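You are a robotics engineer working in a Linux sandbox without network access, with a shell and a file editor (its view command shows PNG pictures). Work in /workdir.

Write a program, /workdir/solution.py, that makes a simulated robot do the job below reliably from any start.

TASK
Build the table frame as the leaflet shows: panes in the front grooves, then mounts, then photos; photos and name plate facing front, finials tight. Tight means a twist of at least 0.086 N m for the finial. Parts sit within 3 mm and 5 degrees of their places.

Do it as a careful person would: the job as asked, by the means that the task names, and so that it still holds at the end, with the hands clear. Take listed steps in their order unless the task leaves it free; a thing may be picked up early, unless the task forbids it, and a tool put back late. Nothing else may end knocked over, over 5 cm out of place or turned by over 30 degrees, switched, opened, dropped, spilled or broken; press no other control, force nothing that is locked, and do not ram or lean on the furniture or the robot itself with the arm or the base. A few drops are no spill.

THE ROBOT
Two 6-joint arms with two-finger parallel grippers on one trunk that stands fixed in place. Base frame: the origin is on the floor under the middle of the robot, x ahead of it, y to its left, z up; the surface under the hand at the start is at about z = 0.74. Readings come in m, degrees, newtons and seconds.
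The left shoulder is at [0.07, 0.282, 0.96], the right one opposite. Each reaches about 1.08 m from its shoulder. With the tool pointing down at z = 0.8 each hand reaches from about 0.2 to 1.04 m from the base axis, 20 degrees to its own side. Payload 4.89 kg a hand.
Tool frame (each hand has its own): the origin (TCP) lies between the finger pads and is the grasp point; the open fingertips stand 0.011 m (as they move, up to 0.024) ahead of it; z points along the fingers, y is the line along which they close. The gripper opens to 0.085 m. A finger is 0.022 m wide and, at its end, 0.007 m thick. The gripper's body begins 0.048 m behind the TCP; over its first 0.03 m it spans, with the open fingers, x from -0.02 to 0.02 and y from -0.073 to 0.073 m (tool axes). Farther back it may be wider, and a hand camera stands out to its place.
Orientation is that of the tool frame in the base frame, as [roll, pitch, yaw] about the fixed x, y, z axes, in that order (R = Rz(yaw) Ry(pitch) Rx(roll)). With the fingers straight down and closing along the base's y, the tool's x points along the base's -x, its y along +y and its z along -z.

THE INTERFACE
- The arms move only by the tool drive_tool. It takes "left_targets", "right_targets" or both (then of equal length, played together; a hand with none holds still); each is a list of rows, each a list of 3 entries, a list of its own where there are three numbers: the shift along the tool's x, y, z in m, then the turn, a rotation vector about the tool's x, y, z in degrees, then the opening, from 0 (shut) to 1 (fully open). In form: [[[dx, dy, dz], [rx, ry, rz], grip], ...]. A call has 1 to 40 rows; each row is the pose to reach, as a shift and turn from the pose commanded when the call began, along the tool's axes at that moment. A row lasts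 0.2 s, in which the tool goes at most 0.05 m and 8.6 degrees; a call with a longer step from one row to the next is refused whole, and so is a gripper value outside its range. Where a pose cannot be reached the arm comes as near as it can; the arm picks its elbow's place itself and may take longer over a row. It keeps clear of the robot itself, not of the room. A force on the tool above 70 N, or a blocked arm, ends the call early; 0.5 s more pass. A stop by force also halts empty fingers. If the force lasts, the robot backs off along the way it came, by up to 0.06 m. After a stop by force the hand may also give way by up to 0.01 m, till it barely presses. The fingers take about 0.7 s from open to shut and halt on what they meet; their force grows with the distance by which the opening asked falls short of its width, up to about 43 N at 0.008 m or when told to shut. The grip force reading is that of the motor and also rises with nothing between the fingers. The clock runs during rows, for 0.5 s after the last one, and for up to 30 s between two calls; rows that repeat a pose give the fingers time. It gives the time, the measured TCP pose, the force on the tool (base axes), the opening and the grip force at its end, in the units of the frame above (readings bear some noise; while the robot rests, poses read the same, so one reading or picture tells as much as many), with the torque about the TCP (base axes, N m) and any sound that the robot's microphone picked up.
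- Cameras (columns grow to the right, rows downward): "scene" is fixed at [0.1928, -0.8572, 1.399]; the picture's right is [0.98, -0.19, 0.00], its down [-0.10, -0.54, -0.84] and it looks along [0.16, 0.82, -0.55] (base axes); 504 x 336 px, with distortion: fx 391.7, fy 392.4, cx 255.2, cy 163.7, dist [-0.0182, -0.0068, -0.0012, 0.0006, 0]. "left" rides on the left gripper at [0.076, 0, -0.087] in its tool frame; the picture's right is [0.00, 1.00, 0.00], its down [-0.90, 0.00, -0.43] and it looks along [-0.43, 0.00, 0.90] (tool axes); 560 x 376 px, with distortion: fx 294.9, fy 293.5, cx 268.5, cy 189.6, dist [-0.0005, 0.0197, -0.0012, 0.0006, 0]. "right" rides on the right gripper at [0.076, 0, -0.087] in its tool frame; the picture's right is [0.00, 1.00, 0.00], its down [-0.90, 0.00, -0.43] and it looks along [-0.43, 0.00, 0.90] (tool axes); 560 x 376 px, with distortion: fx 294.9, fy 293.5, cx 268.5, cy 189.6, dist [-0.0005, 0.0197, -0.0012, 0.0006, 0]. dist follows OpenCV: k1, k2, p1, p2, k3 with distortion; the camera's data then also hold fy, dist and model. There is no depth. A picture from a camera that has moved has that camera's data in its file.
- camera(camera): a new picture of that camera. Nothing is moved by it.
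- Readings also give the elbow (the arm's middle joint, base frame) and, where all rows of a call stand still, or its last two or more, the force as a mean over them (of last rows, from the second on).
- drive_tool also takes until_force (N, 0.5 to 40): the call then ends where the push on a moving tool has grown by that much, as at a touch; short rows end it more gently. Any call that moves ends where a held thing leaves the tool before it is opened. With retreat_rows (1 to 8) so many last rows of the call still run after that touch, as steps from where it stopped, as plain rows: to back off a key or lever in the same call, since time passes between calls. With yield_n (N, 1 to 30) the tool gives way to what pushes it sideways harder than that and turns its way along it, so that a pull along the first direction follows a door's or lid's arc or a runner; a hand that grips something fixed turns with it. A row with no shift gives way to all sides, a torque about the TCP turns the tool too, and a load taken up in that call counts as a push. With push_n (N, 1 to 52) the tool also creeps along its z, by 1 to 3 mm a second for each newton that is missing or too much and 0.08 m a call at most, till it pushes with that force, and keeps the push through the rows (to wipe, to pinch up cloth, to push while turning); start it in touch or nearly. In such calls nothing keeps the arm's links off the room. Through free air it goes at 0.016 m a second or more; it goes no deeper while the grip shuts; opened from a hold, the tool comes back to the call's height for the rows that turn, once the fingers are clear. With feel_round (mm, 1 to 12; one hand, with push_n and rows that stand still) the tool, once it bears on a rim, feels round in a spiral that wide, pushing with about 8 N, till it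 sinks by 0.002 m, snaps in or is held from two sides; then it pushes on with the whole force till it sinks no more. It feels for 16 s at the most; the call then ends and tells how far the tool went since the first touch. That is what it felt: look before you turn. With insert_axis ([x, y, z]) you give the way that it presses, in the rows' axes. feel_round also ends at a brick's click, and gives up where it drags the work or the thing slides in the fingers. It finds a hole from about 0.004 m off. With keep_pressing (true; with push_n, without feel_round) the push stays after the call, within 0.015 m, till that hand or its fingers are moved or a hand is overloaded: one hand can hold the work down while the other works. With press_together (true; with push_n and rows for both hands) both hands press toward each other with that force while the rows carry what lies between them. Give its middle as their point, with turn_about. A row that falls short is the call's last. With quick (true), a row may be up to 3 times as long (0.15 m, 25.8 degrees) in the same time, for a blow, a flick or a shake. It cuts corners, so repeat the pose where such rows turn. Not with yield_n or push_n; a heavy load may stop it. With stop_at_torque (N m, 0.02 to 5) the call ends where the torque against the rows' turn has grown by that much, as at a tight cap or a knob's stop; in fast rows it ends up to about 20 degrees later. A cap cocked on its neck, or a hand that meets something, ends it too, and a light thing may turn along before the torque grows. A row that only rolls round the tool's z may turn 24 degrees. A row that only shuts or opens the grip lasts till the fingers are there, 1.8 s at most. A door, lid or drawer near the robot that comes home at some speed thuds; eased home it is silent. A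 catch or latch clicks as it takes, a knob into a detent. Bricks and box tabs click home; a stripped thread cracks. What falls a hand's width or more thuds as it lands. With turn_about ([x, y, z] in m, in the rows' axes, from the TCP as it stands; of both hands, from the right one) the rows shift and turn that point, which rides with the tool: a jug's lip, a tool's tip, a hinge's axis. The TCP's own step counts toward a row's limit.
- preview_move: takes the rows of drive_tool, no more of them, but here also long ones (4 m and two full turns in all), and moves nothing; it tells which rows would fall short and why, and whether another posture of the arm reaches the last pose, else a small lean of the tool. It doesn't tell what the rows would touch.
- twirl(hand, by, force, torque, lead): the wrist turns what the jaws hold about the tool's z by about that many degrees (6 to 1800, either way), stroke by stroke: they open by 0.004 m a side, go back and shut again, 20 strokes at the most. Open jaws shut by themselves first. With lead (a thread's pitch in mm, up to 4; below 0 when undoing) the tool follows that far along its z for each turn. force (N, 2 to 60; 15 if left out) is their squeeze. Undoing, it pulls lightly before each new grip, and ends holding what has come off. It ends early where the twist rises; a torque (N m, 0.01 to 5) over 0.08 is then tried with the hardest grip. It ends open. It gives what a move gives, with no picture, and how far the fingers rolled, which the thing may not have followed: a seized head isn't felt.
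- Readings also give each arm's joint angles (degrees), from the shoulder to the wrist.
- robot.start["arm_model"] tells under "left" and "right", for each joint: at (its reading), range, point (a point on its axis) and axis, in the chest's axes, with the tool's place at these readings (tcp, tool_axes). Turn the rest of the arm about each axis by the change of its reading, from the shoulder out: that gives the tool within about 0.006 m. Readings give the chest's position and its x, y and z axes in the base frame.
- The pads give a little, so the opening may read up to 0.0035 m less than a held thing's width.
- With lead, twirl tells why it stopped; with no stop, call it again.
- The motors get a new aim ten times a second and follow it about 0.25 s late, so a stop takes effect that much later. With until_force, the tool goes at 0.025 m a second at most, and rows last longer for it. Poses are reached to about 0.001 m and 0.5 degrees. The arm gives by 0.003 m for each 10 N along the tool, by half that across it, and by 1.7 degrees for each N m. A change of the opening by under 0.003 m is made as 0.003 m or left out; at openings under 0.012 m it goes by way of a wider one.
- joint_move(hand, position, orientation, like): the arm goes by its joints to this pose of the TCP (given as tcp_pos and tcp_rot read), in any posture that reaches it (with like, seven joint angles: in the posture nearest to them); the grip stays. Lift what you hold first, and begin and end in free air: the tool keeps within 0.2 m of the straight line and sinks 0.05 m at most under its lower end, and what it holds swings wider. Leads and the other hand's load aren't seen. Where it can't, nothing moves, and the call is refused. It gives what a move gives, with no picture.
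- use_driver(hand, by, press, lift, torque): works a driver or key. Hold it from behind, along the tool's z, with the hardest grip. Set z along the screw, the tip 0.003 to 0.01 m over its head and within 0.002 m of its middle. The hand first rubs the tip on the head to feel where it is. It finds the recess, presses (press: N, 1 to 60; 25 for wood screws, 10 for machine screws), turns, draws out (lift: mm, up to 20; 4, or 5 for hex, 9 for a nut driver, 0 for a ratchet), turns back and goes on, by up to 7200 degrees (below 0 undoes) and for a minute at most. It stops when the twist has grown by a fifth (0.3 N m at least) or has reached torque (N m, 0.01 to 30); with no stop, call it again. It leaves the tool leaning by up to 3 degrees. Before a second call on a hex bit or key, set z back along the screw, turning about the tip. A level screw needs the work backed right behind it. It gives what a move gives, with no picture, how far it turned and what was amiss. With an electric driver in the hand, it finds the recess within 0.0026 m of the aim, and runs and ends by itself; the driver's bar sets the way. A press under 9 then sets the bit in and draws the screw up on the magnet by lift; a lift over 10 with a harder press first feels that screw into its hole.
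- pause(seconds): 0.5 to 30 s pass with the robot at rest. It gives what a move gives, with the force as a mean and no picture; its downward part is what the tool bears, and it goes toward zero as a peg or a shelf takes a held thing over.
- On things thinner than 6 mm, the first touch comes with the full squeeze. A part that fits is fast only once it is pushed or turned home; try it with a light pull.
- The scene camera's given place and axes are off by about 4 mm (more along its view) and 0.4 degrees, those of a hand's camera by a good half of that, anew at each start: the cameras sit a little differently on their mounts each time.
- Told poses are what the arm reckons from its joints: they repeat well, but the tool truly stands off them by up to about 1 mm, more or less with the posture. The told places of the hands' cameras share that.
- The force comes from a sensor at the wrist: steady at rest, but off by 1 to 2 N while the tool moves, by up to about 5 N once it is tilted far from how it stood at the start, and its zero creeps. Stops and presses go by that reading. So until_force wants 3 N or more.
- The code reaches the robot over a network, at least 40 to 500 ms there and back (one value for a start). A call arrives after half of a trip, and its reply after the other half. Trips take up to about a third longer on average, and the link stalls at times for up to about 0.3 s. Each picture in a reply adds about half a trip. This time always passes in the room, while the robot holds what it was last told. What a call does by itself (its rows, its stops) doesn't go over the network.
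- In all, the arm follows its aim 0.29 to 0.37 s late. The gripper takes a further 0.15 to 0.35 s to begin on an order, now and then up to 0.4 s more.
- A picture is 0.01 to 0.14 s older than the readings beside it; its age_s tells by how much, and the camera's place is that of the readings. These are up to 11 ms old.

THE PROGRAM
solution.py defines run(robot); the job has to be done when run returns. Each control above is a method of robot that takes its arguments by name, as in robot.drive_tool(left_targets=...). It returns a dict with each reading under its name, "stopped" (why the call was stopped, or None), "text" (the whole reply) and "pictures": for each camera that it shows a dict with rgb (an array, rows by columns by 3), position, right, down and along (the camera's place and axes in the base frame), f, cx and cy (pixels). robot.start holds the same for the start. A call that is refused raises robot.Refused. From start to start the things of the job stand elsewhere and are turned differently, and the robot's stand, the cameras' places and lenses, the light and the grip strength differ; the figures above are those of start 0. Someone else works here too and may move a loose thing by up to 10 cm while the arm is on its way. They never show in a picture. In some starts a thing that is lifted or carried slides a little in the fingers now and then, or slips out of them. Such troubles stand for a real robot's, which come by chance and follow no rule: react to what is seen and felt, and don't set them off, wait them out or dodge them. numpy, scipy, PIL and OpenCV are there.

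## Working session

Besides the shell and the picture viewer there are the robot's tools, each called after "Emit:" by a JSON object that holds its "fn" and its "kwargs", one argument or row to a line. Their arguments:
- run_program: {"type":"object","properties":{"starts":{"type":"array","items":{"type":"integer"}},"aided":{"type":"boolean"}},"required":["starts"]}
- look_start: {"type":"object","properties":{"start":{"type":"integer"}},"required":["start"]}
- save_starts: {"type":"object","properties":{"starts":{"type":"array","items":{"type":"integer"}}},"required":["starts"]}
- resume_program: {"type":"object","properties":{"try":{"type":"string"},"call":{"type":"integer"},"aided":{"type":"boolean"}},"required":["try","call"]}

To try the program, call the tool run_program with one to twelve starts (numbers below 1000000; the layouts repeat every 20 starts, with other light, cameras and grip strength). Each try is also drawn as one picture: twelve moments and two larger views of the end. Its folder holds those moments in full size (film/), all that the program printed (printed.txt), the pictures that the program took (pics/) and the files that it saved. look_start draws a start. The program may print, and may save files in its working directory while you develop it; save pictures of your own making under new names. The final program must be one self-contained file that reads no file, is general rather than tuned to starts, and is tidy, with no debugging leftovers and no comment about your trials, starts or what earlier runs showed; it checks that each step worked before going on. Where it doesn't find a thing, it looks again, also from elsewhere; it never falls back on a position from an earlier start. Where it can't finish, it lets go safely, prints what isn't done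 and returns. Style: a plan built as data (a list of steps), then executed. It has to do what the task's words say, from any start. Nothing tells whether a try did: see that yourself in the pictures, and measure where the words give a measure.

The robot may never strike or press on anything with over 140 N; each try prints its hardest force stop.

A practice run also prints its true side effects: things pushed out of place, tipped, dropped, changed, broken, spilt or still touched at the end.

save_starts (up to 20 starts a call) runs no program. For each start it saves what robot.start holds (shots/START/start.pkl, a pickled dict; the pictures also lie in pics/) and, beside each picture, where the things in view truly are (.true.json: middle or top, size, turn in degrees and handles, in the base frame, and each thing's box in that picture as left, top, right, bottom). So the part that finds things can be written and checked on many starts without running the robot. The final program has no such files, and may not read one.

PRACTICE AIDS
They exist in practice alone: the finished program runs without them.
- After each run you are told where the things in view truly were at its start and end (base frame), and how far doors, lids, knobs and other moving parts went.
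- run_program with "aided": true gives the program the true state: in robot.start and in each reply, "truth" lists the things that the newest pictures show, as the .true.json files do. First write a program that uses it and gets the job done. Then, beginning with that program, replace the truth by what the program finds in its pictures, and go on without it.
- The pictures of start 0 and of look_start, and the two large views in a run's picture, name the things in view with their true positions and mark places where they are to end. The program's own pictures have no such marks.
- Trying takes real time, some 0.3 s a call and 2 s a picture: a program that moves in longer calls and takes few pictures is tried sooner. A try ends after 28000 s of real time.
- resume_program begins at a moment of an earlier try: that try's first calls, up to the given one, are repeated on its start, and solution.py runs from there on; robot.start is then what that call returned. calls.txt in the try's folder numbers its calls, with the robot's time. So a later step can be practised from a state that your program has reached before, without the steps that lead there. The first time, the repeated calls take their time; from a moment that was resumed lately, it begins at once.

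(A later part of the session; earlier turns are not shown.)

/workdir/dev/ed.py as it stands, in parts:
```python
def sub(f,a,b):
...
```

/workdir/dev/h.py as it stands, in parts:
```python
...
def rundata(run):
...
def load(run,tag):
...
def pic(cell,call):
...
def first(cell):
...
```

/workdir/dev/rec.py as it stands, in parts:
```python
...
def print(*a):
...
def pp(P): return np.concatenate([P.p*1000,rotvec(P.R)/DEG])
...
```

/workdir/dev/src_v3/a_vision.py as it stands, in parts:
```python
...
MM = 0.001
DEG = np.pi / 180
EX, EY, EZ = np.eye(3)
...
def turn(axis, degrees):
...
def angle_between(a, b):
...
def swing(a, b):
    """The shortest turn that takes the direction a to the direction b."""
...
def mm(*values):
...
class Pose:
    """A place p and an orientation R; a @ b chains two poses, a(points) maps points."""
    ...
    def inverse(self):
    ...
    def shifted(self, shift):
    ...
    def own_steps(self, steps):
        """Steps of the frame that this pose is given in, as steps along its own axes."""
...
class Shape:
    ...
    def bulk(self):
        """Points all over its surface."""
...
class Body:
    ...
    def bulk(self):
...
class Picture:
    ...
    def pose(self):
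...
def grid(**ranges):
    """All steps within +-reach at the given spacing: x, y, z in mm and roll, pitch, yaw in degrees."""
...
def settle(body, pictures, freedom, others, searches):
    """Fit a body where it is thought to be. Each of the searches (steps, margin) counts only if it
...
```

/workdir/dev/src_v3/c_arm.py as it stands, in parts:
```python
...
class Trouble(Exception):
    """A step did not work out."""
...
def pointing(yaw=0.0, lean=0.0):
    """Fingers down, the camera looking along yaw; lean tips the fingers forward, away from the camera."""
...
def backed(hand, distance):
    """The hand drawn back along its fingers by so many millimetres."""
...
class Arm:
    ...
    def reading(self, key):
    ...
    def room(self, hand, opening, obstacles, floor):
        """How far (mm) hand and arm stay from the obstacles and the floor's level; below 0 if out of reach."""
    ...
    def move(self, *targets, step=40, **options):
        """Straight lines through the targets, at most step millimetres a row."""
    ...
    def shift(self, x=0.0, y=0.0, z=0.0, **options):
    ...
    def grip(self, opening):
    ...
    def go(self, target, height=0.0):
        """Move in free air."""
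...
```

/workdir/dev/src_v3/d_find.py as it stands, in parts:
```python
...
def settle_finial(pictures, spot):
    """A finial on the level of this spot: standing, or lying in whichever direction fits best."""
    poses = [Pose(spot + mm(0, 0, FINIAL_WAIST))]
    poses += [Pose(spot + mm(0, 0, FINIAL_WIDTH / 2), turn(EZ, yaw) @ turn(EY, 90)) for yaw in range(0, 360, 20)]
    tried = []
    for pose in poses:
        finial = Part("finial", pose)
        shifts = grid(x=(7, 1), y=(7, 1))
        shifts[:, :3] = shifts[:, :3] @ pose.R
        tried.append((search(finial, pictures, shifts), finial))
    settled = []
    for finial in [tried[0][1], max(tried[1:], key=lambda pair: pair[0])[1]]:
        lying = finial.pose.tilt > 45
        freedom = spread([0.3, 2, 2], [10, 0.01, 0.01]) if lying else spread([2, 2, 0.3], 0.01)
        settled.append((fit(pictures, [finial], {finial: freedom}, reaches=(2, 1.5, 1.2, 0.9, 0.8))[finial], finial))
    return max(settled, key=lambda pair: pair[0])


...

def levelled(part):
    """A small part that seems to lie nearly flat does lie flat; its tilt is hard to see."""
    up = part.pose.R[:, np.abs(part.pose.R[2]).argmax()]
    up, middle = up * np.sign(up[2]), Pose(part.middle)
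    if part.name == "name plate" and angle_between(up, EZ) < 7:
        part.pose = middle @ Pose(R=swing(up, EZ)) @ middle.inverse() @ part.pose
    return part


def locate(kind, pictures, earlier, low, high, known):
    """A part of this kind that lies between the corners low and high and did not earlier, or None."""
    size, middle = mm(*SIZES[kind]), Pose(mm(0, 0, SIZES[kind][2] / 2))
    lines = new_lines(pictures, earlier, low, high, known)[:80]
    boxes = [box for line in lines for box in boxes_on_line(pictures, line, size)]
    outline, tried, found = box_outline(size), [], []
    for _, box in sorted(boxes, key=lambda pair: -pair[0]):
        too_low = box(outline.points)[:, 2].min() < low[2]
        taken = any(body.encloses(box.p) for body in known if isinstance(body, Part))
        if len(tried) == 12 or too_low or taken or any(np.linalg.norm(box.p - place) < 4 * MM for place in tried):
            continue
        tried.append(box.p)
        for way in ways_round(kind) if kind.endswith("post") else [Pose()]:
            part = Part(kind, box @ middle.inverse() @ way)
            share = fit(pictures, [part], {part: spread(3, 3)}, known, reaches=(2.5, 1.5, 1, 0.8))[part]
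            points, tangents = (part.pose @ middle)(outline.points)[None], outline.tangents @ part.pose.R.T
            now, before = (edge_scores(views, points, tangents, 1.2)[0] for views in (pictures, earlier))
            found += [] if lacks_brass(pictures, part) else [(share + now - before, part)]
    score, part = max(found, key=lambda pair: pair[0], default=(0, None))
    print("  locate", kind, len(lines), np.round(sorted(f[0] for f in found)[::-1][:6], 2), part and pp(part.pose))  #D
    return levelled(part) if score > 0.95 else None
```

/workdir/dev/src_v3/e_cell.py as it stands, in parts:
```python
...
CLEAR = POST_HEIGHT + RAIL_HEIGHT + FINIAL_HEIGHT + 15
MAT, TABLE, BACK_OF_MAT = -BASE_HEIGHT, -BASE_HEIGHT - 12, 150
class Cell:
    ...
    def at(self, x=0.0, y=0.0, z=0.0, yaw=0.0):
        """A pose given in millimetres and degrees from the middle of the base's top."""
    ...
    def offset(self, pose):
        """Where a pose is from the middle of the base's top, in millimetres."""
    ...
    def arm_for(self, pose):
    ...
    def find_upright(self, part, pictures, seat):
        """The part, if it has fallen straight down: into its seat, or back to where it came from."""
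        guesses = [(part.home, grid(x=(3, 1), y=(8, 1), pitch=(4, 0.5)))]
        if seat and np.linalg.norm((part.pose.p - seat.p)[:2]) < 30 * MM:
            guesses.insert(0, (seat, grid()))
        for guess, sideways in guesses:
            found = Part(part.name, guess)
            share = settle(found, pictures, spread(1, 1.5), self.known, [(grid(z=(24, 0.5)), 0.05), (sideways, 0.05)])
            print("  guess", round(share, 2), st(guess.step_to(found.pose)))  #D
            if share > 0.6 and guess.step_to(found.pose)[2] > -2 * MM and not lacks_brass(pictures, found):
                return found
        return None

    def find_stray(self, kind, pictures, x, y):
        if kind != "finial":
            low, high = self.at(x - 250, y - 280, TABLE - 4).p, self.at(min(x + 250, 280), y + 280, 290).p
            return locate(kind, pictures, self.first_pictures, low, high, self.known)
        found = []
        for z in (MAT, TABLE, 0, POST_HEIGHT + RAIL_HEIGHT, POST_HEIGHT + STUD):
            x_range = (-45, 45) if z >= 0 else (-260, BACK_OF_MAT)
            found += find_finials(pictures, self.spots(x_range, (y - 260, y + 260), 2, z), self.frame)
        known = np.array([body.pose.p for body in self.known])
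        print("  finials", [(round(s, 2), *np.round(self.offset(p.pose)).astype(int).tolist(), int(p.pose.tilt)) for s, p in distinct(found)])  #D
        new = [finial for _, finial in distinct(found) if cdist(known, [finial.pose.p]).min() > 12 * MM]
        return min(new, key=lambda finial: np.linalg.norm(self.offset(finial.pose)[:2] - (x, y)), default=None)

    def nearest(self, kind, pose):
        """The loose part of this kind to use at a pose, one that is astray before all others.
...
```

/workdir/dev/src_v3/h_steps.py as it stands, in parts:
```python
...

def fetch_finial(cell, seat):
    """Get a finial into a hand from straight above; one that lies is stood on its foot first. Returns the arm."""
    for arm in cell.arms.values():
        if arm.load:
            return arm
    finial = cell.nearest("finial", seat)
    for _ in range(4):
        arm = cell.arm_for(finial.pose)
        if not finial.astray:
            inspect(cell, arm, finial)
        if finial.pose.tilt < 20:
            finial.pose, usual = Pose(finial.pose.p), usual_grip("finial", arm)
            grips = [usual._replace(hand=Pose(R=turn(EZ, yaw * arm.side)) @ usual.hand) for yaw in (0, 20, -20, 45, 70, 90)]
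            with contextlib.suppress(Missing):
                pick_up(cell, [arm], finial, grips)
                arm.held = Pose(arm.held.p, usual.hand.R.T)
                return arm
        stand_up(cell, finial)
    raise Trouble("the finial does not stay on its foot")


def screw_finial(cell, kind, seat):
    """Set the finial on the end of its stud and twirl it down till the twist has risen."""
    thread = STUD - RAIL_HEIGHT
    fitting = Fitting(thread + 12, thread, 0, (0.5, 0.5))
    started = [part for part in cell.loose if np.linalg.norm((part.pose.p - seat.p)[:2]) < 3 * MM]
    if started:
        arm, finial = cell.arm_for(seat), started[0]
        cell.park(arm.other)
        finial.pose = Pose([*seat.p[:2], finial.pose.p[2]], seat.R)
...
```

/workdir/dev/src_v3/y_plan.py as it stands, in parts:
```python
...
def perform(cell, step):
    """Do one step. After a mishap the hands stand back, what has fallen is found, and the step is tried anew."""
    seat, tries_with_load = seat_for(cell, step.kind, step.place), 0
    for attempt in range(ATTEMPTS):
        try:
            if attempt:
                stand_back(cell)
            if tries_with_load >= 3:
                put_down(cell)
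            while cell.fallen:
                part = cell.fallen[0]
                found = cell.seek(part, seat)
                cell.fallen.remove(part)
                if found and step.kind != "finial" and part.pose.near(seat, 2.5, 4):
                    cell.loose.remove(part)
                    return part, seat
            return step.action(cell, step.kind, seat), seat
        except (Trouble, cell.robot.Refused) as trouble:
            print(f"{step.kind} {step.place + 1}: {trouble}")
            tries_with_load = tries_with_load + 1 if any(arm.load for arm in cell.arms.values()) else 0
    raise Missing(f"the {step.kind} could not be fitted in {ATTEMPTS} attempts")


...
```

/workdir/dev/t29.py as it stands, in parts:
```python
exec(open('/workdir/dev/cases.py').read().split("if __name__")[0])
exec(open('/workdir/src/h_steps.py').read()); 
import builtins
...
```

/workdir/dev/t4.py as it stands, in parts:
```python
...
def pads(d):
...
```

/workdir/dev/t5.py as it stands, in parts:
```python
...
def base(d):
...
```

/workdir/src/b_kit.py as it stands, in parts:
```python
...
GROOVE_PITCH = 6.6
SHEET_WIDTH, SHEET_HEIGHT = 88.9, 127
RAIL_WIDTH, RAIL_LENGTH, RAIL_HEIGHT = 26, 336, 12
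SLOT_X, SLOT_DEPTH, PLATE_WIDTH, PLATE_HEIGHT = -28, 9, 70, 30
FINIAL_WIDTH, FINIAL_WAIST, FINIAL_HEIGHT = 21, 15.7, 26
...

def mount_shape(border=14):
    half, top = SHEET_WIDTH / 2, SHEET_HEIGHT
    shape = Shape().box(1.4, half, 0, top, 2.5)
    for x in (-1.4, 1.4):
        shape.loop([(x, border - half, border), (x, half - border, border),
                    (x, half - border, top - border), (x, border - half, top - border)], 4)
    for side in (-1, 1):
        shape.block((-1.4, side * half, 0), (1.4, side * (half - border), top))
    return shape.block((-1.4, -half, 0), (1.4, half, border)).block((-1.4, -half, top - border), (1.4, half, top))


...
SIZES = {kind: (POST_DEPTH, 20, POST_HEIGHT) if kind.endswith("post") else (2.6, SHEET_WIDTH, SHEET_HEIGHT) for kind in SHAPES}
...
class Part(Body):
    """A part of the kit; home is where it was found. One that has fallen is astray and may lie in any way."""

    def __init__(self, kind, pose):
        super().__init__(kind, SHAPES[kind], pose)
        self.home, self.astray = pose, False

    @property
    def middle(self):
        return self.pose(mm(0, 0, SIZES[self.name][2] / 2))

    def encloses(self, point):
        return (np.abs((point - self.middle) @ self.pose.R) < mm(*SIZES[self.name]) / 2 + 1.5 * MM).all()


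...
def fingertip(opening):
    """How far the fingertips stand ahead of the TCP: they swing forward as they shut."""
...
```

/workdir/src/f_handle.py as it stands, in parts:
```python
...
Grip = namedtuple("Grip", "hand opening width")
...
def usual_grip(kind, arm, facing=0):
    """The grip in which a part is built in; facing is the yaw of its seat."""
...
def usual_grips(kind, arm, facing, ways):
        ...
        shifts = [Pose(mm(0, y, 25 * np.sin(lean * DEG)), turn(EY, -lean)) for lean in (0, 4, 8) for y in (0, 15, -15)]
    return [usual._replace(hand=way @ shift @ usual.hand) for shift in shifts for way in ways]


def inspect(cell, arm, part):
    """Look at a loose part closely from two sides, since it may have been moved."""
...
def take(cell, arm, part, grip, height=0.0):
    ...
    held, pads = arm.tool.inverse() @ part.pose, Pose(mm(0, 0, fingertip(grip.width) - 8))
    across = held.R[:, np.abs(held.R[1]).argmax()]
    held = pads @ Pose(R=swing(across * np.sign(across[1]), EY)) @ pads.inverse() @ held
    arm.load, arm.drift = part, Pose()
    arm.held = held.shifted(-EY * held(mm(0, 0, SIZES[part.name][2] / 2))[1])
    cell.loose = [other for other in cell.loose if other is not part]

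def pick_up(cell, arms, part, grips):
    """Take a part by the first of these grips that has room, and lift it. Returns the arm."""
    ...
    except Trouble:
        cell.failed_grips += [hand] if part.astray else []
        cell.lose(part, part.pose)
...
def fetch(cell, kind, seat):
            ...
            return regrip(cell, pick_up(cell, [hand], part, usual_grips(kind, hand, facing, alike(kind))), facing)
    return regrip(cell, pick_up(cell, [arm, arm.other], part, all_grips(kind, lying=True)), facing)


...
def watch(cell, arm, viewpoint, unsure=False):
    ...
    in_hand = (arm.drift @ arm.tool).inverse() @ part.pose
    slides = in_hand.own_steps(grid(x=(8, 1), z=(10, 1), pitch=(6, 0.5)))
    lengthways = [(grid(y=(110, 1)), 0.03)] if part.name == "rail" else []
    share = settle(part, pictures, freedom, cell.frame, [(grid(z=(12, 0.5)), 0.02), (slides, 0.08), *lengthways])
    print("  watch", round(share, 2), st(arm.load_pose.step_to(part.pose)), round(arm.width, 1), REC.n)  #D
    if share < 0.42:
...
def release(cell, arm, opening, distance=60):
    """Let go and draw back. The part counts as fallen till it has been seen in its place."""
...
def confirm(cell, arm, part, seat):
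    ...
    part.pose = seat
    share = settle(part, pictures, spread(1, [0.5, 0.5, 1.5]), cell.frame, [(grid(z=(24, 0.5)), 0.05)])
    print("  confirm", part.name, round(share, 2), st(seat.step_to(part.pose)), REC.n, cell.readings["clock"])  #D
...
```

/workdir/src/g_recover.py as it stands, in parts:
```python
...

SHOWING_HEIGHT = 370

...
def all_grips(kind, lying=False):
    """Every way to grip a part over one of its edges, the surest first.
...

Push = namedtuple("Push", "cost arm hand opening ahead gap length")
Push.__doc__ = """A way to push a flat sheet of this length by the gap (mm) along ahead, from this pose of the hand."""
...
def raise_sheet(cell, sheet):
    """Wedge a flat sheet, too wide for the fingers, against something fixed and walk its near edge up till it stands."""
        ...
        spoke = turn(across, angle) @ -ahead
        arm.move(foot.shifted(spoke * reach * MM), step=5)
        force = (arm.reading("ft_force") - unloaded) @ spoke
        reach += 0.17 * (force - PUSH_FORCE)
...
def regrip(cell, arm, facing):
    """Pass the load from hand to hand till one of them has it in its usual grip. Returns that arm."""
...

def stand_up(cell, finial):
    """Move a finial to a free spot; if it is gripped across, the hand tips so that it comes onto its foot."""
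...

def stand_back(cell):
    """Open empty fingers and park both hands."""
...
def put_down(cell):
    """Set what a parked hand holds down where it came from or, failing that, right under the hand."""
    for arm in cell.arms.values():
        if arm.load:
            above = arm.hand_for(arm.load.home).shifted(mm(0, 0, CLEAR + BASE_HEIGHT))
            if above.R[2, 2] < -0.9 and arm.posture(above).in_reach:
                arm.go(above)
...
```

View /tmp/a.png

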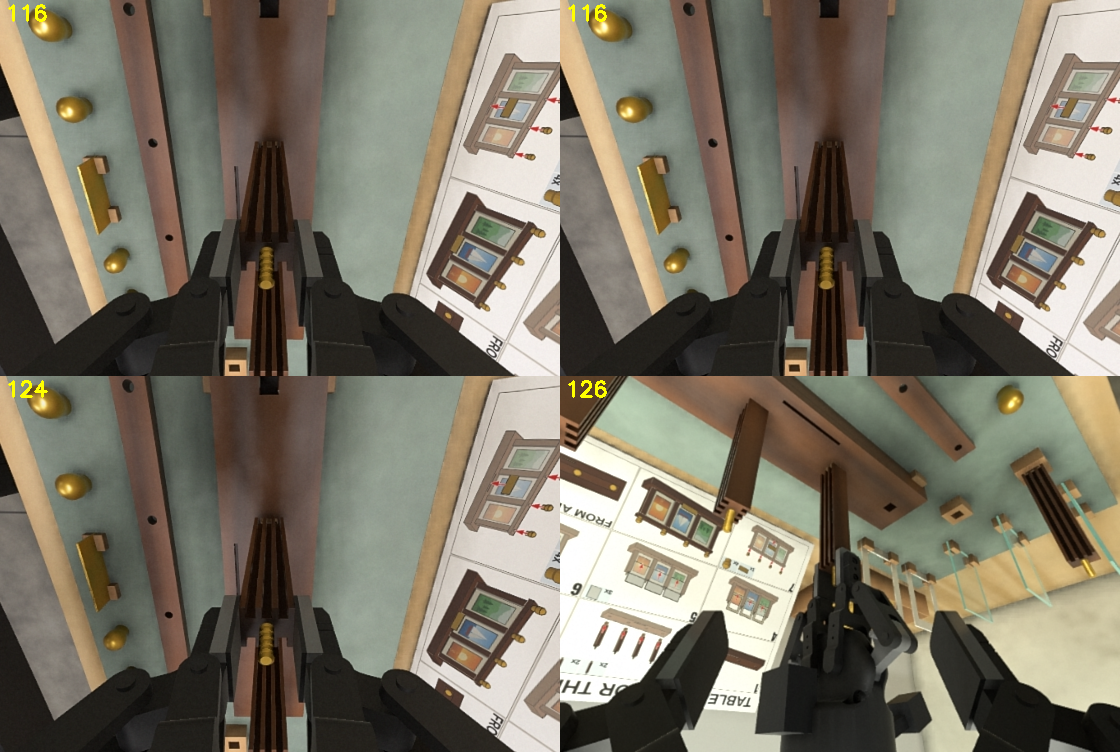

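```bash
cd /workdir; python3 - <<'P'
exec(open('dev/ed.py').read())
# ---- watch
sub('f_handle.py','''    slides = in_hand.own_steps(grid(x=(8, 1), z=(10, 1), pitch=(6, 0.5)))
    lengthways = [(grid(y=(110, 1)), 0.03)] if part.name == "rail" else []
    share = settle(part, pictures, freedom, cell.frame, [(grid(z=(12, 0.5)), 0.02), (slides, 0.08), *lengthways])
''','''    slides = in_hand.own_steps(grid(x=(8, 1), z=(10, 1), pitch=(0 if part.name == "finial" else 6, 0.5)))
    lengthways = (grid(y=(110, 1)), 0.03) if part.name == "rail" else (grid(z=(30, 1)), 0.08)
    share = settle(part, pictures, freedom, cell.frame, [(grid(z=(12, 0.5)), 0.02), (slides, 0.08), lengthways])
''')
# ---- plate lean
sub('d_find.py','''def levelled(part):
    """A small part that seems to lie nearly flat does lie flat; its tilt is hard to see."""
    up = part.pose.R[:, np.abs(part.pose.R[2]).argmax()]
    up, middle = up * np.sign(up[2]), Pose(part.middle)
    if part.name == "name plate" and angle_between(up, EZ) < 7:
        part.pose = middle @ Pose(R=swing(up, EZ)) @ middle.inverse() @ part.pose
    return part
''','''def misfits(kind):
    """The searches for a part that may sit wrongly in its seat: too high or, the plate, leaning in its slot."""
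    leaning = Pose(mm(0, 0, -SLOT_DEPTH / 2)).own_steps(grid(pitch=(SLOT_LEAN, SLOT_LEAN)))
    return [(grid(z=(24, 0.5)), 0.05)] + [(leaning, 0.03)] * (kind == "name plate")


def levelled(part, levels):
    """A thin part that seems to lie nearly flat on one of these levels does so; its tilt is hard to see."""
    thickness, middle = SIZES[part.name][0] * MM, part.middle
    for level in levels:
        if thickness < 4 * MM and np.abs(part.bulk[:, 2] - level - thickness / 2).max() < 5.5 * MM:
            part.pose = Pose(R=swing(part.pose.R[:, 0] * np.sign(part.pose.R[2, 0]), EZ) @ part.pose.R)
            part.pose = part.pose.shifted((*middle[:2], level + thickness / 2) - part.middle)
    return part
''')
sub('d_find.py','return levelled(part) if score > 0.95 else None','return part if score > 0.95 else None')
sub('e_cell.py','''            return locate(kind, pictures, self.first_pictures, low, high, self.known)
''','''            part = locate(kind, pictures, self.first_pictures, low, high, self.known)
            return part and levelled(part, [self.level(z) for z in (MAT, TABLE, 0)])
''')
sub('e_cell.py','''[(grid(z=(24, 0.5)), 0.05), (sideways, 0.05)])''','''[*misfits(part.name), (sideways, 0.05)])''')
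sub('f_handle.py','''cell.frame, [(grid(z=(24, 0.5)), 0.05)])''','''cell.frame, misfits(part.name))''')
sub('b_kit.py','SLOT_X, SLOT_DEPTH, PLATE_WIDTH, PLATE_HEIGHT = -28, 9, 70, 30','SLOT_X, SLOT_DEPTH, SLOT_LEAN, PLATE_WIDTH, PLATE_HEIGHT = -28, 9, 9, 70, 30')
sub('f_handle.py','''    return [usual._replace(hand=way @ shift @ usual.hand) for shift in shifts for way in ways]''','''    elif kind == "name plate":
        shifts.append(Pose(mm(0, 0, 17), turn(EY, -SLOT_LEAN)) @ Pose(mm(0, 0, -16)))
    return [usual._replace(hand=way @ shift @ usual.hand) for shift in shifts for way in ways]''')
# ---- take: centre on what is gripped
sub('f_handle.py','''    across = held.R[:, np.abs(held.R[1]).argmax()]
    held = pads @ Pose(R=swing(across * np.sign(across[1]), EY)) @ pads.inverse() @ held
    arm.load, arm.drift = part, Pose()
    arm.held = held.shifted(-EY * held(mm(0, 0, SIZES[part.name][2] / 2))[1])
''','''    across = np.abs(held.R[1]).argmax()
    held = pads @ Pose(R=swing(held.R[:, across] * np.sign(held.R[1, across]), EY)) @ pads.inverse() @ held
    off_centre = grip.hand.p if grip.width == BORDER else mm(0, 0, SIZES[part.name][2] / 2)
    arm.load, arm.held, arm.drift = part, held.shifted(-EY * held(off_centre)[1]), Pose()
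'''.replace('off_centre','gripped'))
sub('b_kit.py','SHEET_WIDTH, SHEET_HEIGHT = 88.9, 127','SHEET_WIDTH, SHEET_HEIGHT, BORDER = 88.9, 127, 14')
sub('b_kit.py','''def mount_shape(border=14):
    half, top = SHEET_WIDTH / 2, SHEET_HEIGHT''','''def mount_shape():
    half, top, border = SHEET_WIDTH / 2, SHEET_HEIGHT, BORDER''')
sub('f_handle.py','cell.failed_grips += [hand] if part.astray else []','cell.failed_grips += [hand] if part.astray or part.name == "finial" else []')
sub('f_handle.py','''    return regrip(cell, pick_up(cell, [arm, arm.other], part, all_grips(kind, lying=True)), facing)
''','''    grips = border_grips(part) + all_grips(kind, lying=True)
    if lies_flat(part):
        with contextlib.suppress(Missing):
            return regrip(cell, pick_up(cell, [arm, arm.other], part, grips), facing)
        raise_sheet(cell, part)
    return regrip(cell, pick_up(cell, [arm, arm.other], part, grips), facing)
''')
sub('g_recover.py','''Push = namedtuple(''','''def lies_flat(part):
    return SIZES[part.name][2] == SHEET_HEIGHT and abs(part.pose.R[2, 0]) > 0.999


def border_grips(part):
    """A mount that lies flat can be pinched across its border, with one finger in its window."""
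    if part.name != "mount" or not lies_flat(part):
        return []
    z, grips = -EX * np.sign(part.pose.R[2, 0]), []
    sides = [(EY, (SHEET_WIDTH - BORDER) / 2, place * EZ) for place in (0, 15, -15, 30, -30)]
    sides += [(EZ, (SHEET_HEIGHT - BORDER) / 2, place * EY) for place in (0, 12, -12)]
    for (y, distance, along), side, flip in itertools.product(sides, (1, -1), (1, -1)):
        tips = Pose((SHEET_HEIGHT / 2 * EZ + side * distance * y + along + z) * MM, np.c_[np.cross(flip * y, z), flip * y, z])
        grips.append(Grip(backed(tips, fingertip(BORDER)), BORDER + 8, BORDER))
    return grips


Push = namedtuple(''')
sub('g_recover.py','''        arm.move(foot.shifted(spoke * reach * MM), step=5)
''','''        if arm.move(foot.shifted(spoke * reach * MM), step=5):
            arm.move(foot.shifted(spoke * reach * MM), step=5)
''')
# ---- finials
sub('d_find.py','''    """A finial on the level of this spot: standing, or lying in whichever direction fits best."""
    poses = [Pose(spot + mm(0, 0, FINIAL_WAIST))]
''','''    """A finial on the level of this spot: on its foot, on its head, or lying in whichever direction fits best."""
    poses = [Pose(spot + mm(0, 0, FINIAL_WAIST)), Pose(spot + mm(0, 0, FINIAL_HEIGHT - FINIAL_WAIST), turn(EY, 180))]
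''')
sub('d_find.py','''    for finial in [tried[0][1], max(tried[1:], key=lambda pair: pair[0])[1]]:
        lying = finial.pose.tilt > 45
''','''    for _, finial in [*tried[:2], max(tried[2:], key=lambda pair: pair[0])]:
        lying = abs(finial.pose.R[2, 2]) < 0.5
''')
s=open('src/g_recover.py').read()
a=s.index('def stand_up'); b=s.index('def stand_back')
s=s[:a]+'''def upright_lean(axis):
    """The lean of the hand at which a finial stands upright, from its axis in the hand."""
    return -np.arctan2(axis[0], -axis[2]) / DEG


def finial_grips(finial):
    """Ways to grip a finial that is not on its foot. Best are those in which the hand can tip it upright."""
    axis, middle, grips = finial.pose.R[:, 2], finial.pose(mm(0, 0, FINIAL_HEIGHT / 2 - FINIAL_WAIST)), []
    heading, height = np.arctan2(axis[1], axis[0]) / DEG, np.interp(abs(axis[2]), (0, 1), (FINIAL_WIDTH, FINIAL_HEIGHT)) / 2
    for yaw, lean, roll, aside, play in itertools.product(
            heading + np.arange(0, 360, 15), (25, 15, 0, -25, -45), (0, 20, -20), (0, 4, -4), (6, 3)):
        R = pointing(yaw, lean) @ turn(EX, roll)
        endwise, wanted = abs(axis @ R[:, 1]), upright_lean(axis @ R)
        opening = round(FINIAL_WIDTH * np.sqrt(max(1 - endwise ** 2, 0)) + FINIAL_HEIGHT * endwise + 2 * play)
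        depth = min((height - 1.5 - np.abs(R[2, :2]) @ (11, opening / 2 + 7.5)) / -R[2, 2], 7)
        if depth > 1 and (roll == 0 or endwise < 0.4):
            hand = backed(Pose(middle + turn(EZ, yaw)[:, 0] * aside * MM, R), fingertip(FINIAL_WIDTH) - depth)
            left = abs(wanted - np.clip(wanted, *LEAN_RANGE)) + 30 * endwise if endwise < 0.3 else 140 - 60 * endwise
            cost = left + abs(roll) + 3 * abs(aside) - 4 * play - 2 * depth
            grips.append((cost, Grip(finial.pose.inverse() @ hand, opening, FINIAL_WIDTH)))
    return [grip for _, grip in sorted(grips, key=lambda pair: pair[0])]


def stand_up(cell, arm):
    """Set a finial down on a free spot, tipping the hand so that it comes as near upright as can be."""
    finial, axis, obstacles = arm.load, arm.held.R[:, 2], cell.obstacles()
    middle, opening = arm.held(mm(0, 0, FINIAL_HEIGHT / 2 - FINIAL_WAIST)), round(arm.width) + 12
    best = np.clip(upright_lean(axis), *LEAN_RANGE) if abs(axis[1]) < 0.3 else 0
    for lean, y, x in itertools.product((best, max(best, -55), 0), (120, 90, 150, 60, 30, 0, -30), (-115, -100, -135)):
        R = cell.base.pose.R @ pointing(90 * arm.side, lean)
        hand = Pose(cell.at(x, y * arm.side, MAT + 16).p - R @ middle, R)
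        if min(arm.room(hand.shifted(mm(0, 0, up)), opening, obstacles, cell.level(MAT - 6)) for up in (0, 30, 60)) > 6:
            break
    else:
        raise Trouble("there is no room to set the finial down")
    print("  stand", upright_lean(axis), lean, pp(arm.held), cell.offset(hand))  #D
    arm.go(hand.shifted(mm(0, 0, 110)), cell.level(CLEAR + 60))
    arm.move(hand.shifted(mm(0, 0, 10)), step=15, until_force=6)
    arm.shift(z=-22, step=1, until_force=4)
    print("  stood", cell.offset(arm.load_pose), arm.reading("ft_force"))  #D
    release(cell, arm, opening, 35)
    cell.fallen.remove(finial)
    cell.loose.append(finial)
    finial.astray = False
    arm.shift(z=100)


'''+s[b:]
s=s.replace('SHOWING_HEIGHT = 370','SHOWING_HEIGHT, LEAN_RANGE = 370, (-65, 25)')
open('src/g_recover.py','w').write(s)
s=open('src/h_steps.py').read()
a=s.index('def fetch_finial'); b=s.index('def screw_finial')
s=s[:a]+'''def pick_finial(cell, seat):
    """Pick up a finial: from straight above if it is on its foot and has room, else in any way, as astray."""
    finial = cell.nearest("finial", seat)
    arm = cell.arm_for(finial.pose)
    if not finial.astray:
        inspect(cell, arm, finial)
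    if finial.pose.tilt < 20:
        finial.pose, usual = Pose(finial.pose.p), usual_grip("finial", arm)
        grips = [usual._replace(hand=Pose(R=turn(EZ, yaw * arm.side)) @ usual.hand) for yaw in (0, 20, -20, 45, 70, 90)]
        with contextlib.suppress(Missing):
            pick_up(cell, [arm], finial, grips)
            arm.held, finial.astray = Pose(arm.held.p, usual.hand.R.T), False
            return arm
    finial.astray = True
    return pick_up(cell, [arm, arm.other], finial, finial_grips(finial))


def fetch_finial(cell, seat):
    """Get a finial into a hand from straight above; one that lies is stood on its foot first. Returns the arm."""
    for _ in range(7):
        arm = cell.laden or pick_finial(cell, seat)
        if not arm.load.astray:
            return arm
        stand_up(cell, arm)
    raise Trouble("the finial does not stay on its foot")


'''+s[b:]
open('src/h_steps.py','w').write(s)
sub('e_cell.py','''    @property
    def frame(self):''','''    @property
    def laden(self):
        """The arm that holds something, or None."""
        return next((arm for arm in self.arms.values() if arm.load), None)

    @property
    def frame(self):''')
sub('f_handle.py','''    for arm in cell.arms.values():
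        if arm.load:
            return regrip(cell, arm, facing)
''','''    if cell.laden:
        return regrip(cell, cell.laden, facing)
''')
sub('y_plan.py','if any(arm.load for arm in cell.arms.values()) else 0','if cell.laden else 0')
P
cat > dev/t42.py <<'P'
exec(open('/workdir/dev/h.py').read())
import re
# finial poses in the inspect pictures; plate lean in confirm and seek
for run in sys.argv[1:]:
    log,files,S,dbg=rundata(run); cell=load(run,13); out=[]
    cams=sorted(files)
    ms=re.findall(r'inspect finial (\S+) \[(.*?)\]',dbg)
    start=[s[1] for s in S if s[0]==13][0]
    low=[c for c in cams if c>start and abs(log[c][2]['pictures'][log[c][1]['camera']]['position'][2]-0.937)<0.012 and log[c][1]['camera']!='scene']
    pairs=[(a,b) for a,b in zip(low,low[1:]) if b-a==2]
    for (a,b),m in zip(pairs,ms):
        x,y,z=map(float,m[1].split()); ps=[pic(cell,a),pic(cell,b)]
        sh,f=settle_finial(ps,cell.at(x,y,MAT).p); out.append((m[0],round(float(sh),2),int(f.pose.tilt)))
    print(run,len(pairs),len(ms),out)
P
python3 dev/t42.py 018_start12{0,1,2,3,4,5,6}
```

```text
018_start120 7 6 [('0.82', 0.82, 0), ('0.85', 0.85, 0), ('0.8', 0.8, 90), ('0.68', 0.68, 0), ('0.8', 0.8, 89), ('0.68', 0.68, 0)]
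018_start121 15 15 [('0.54', 0.53, 89), ('0.67', 0.66, 0), ('0.54', 0.71, 89), ('0.71', 0.71, 0), ('0.65', 0.65, 0), ('0.8', 0.8, 90), ('0.44', 0.74, 179), ('0.42', 0.75, 179), ('0.46', 0.71, 179), ('0.43', 0.74, 179), ('0.4', 0.72, 179), ('0.38', 0.75, 179), ('0.44', 0.71, 179), ('0.43', 0.75, 179), ('0.42', 0.75, 179)]
018_start122 5 4 [('0.78', 0.79, 0), ('0.79', 0.78, 0), ('0.68', 0.69, 0), ('0.71', 0.71, 0)]
018_start123 7 6 [('0.8', 0.81, 0), ('0.85', 0.85, 0), ('0.71', 0.72, 0), ('0.76', 0.77, 89), ('0.62', 0.58, 90), ('0.66', 0.66, 0)]
018_start124 7 7 [('0.79', 0.77, 90), ('0.72', 0.72, 0), ('0.9', 0.9, 90), ('0.88', 0.9, 90), ('0.87', 0.85, 90), ('0.87', 0.88, 90), ('0.87', 0.87, 90)]
018_start125 6 5 [('0.79', 0.79, 0), ('0.86', 0.85, 90), ('0.74', 0.73, 0), ('0.7', 0.7, 0), ('0.64', 0.64, 0)]
018_start126 5 4 [('0.77', 0.77, 0), ('0.77', 0.77, 0), ('0.67', 0.67, 0), ('0.67', 0.67, 0)]
```

```bash
cd /workdir && wc -l src/*.py && ls dev runs && cat dev/mk.sh dev/final.sh dev/e10.py
```

```text
  452 src/a_vision.py
  176 src/b_kit.py
  176 src/c_arm.py
  293 src/d_find.py
  206 src/e_cell.py
  266 src/f_handle.py
  261 src/g_recover.py
  122 src/h_steps.py
   51 src/y_plan.py
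   14 src/z_run.py
 2017 total
dev:
bundle.py
cases.py
dbg.sh
drop.py
e1.py
e10.py
e11.py
e12.py
e2.py
e3.py
e4.py
e5.py
e6.py
e7.py
e8.py
e9.py
ed.py
final.sh
geo.py
h.py
m.py
mk.sh
rec.py
replay.py
short.py
show.py
slips.py
src_v1
src_v2
src_v3
t1.py
t10.py
t11.py
t12.py
t13.py
t14.py
t15.py
t16.py
t17.py
t18.py
t19.py
t2.py
t20.py
t21.py
t22.py
t23.py
t24.py
t25.py
t26.py
t27.py
t28.py
t29.py
t3.py
t30.py
t31.py
t32.py
t33.py
t34.py
t35.py
t36.py
t37.py
t4.py
t40.py
t41.py
t42.py
t5.py
t6.py
t7.py
t8.py
t9.py
view.py
vt.py
xlib.py

runs:
002_start0
003_start0
004_start0
005_start0
005_start11
005_start2
005_start4
006_start0
007_start0
008_start0
008_start1
008_start11
008_start4
009_start4
010_start4
011_start0
011_start4
011_start5
011_start7
011_start9
012_start2
012_start3
012_start6
012_start8
013_start1
013_start10
013_start12
013_start13
013_start14
013_start3
014_start15
014_start16
014_start17
014_start18
014_start19
014_start2
015_start100
015_start101
015_start102
015_start103
015_start104
015_start105
015_start106
015_start107
015_start108
015_start109
016_start108
017_start108
018_start120
018_start121
018_start122
018_start123
018_start124
018_start125
018_start126
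018_start127
019_start127
020_start127
021_start127
#!/bin/bash
cd /workdir; cat src/[a-y]_*.py dev/rec.py > solution.py
if [ -n "$2" ]; then python3 - "$2" "$3" >> solution.py <<'P'
import sys,pickle,glob
S=pickle.load(open(glob.glob('/workdir/runs/%s*'%sys.argv[1])[0]+'/states.pkl','rb'))
t,n,d=[s for s in S if str(s[0])==sys.argv[2]][0]
print('STATE=',repr(d)); print('TAG=',repr(t)); print('RUN=',repr(sys.argv[1])); print('resume at call',n,file=sys.stderr)
P
else echo "STATE=None" >> solution.py; fi
cat dev/$1.py >> solution.py
#!/bin/bash
cd /workdir; cat src/0_head.py src/[a-z]_*.py 2>/dev/null | grep -v '#D$' > solution.py; python3 -m py_compile solution.py; wc solution.py; python3 -m pyflakes solution.py 2>/dev/null
import traceback
def run(robot):
    r=Rec(robot); cell=Cell(r)
    try:
        try:
            if STATE: restore(cell,STATE)
            else: cell.survey(); snapshot(cell,'survey')
            build(cell)
        except (Trouble, Missing, robot.Refused) as trouble:
            print(f"Stopping: {trouble}"); print(traceback.format_exc())
        for tidy_up in (stand_back, put_down) if cell.base else ():
            with contextlib.suppress(Trouble, robot.Refused):
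                tidy_up(cell)
        print('UNDONE',[f"{step.kind} {step.place + 1}" for step in PLAN if (step.kind, step.place) not in cell.built])
    except Exception: print(traceback.format_exc())
    finally: r.save()
```

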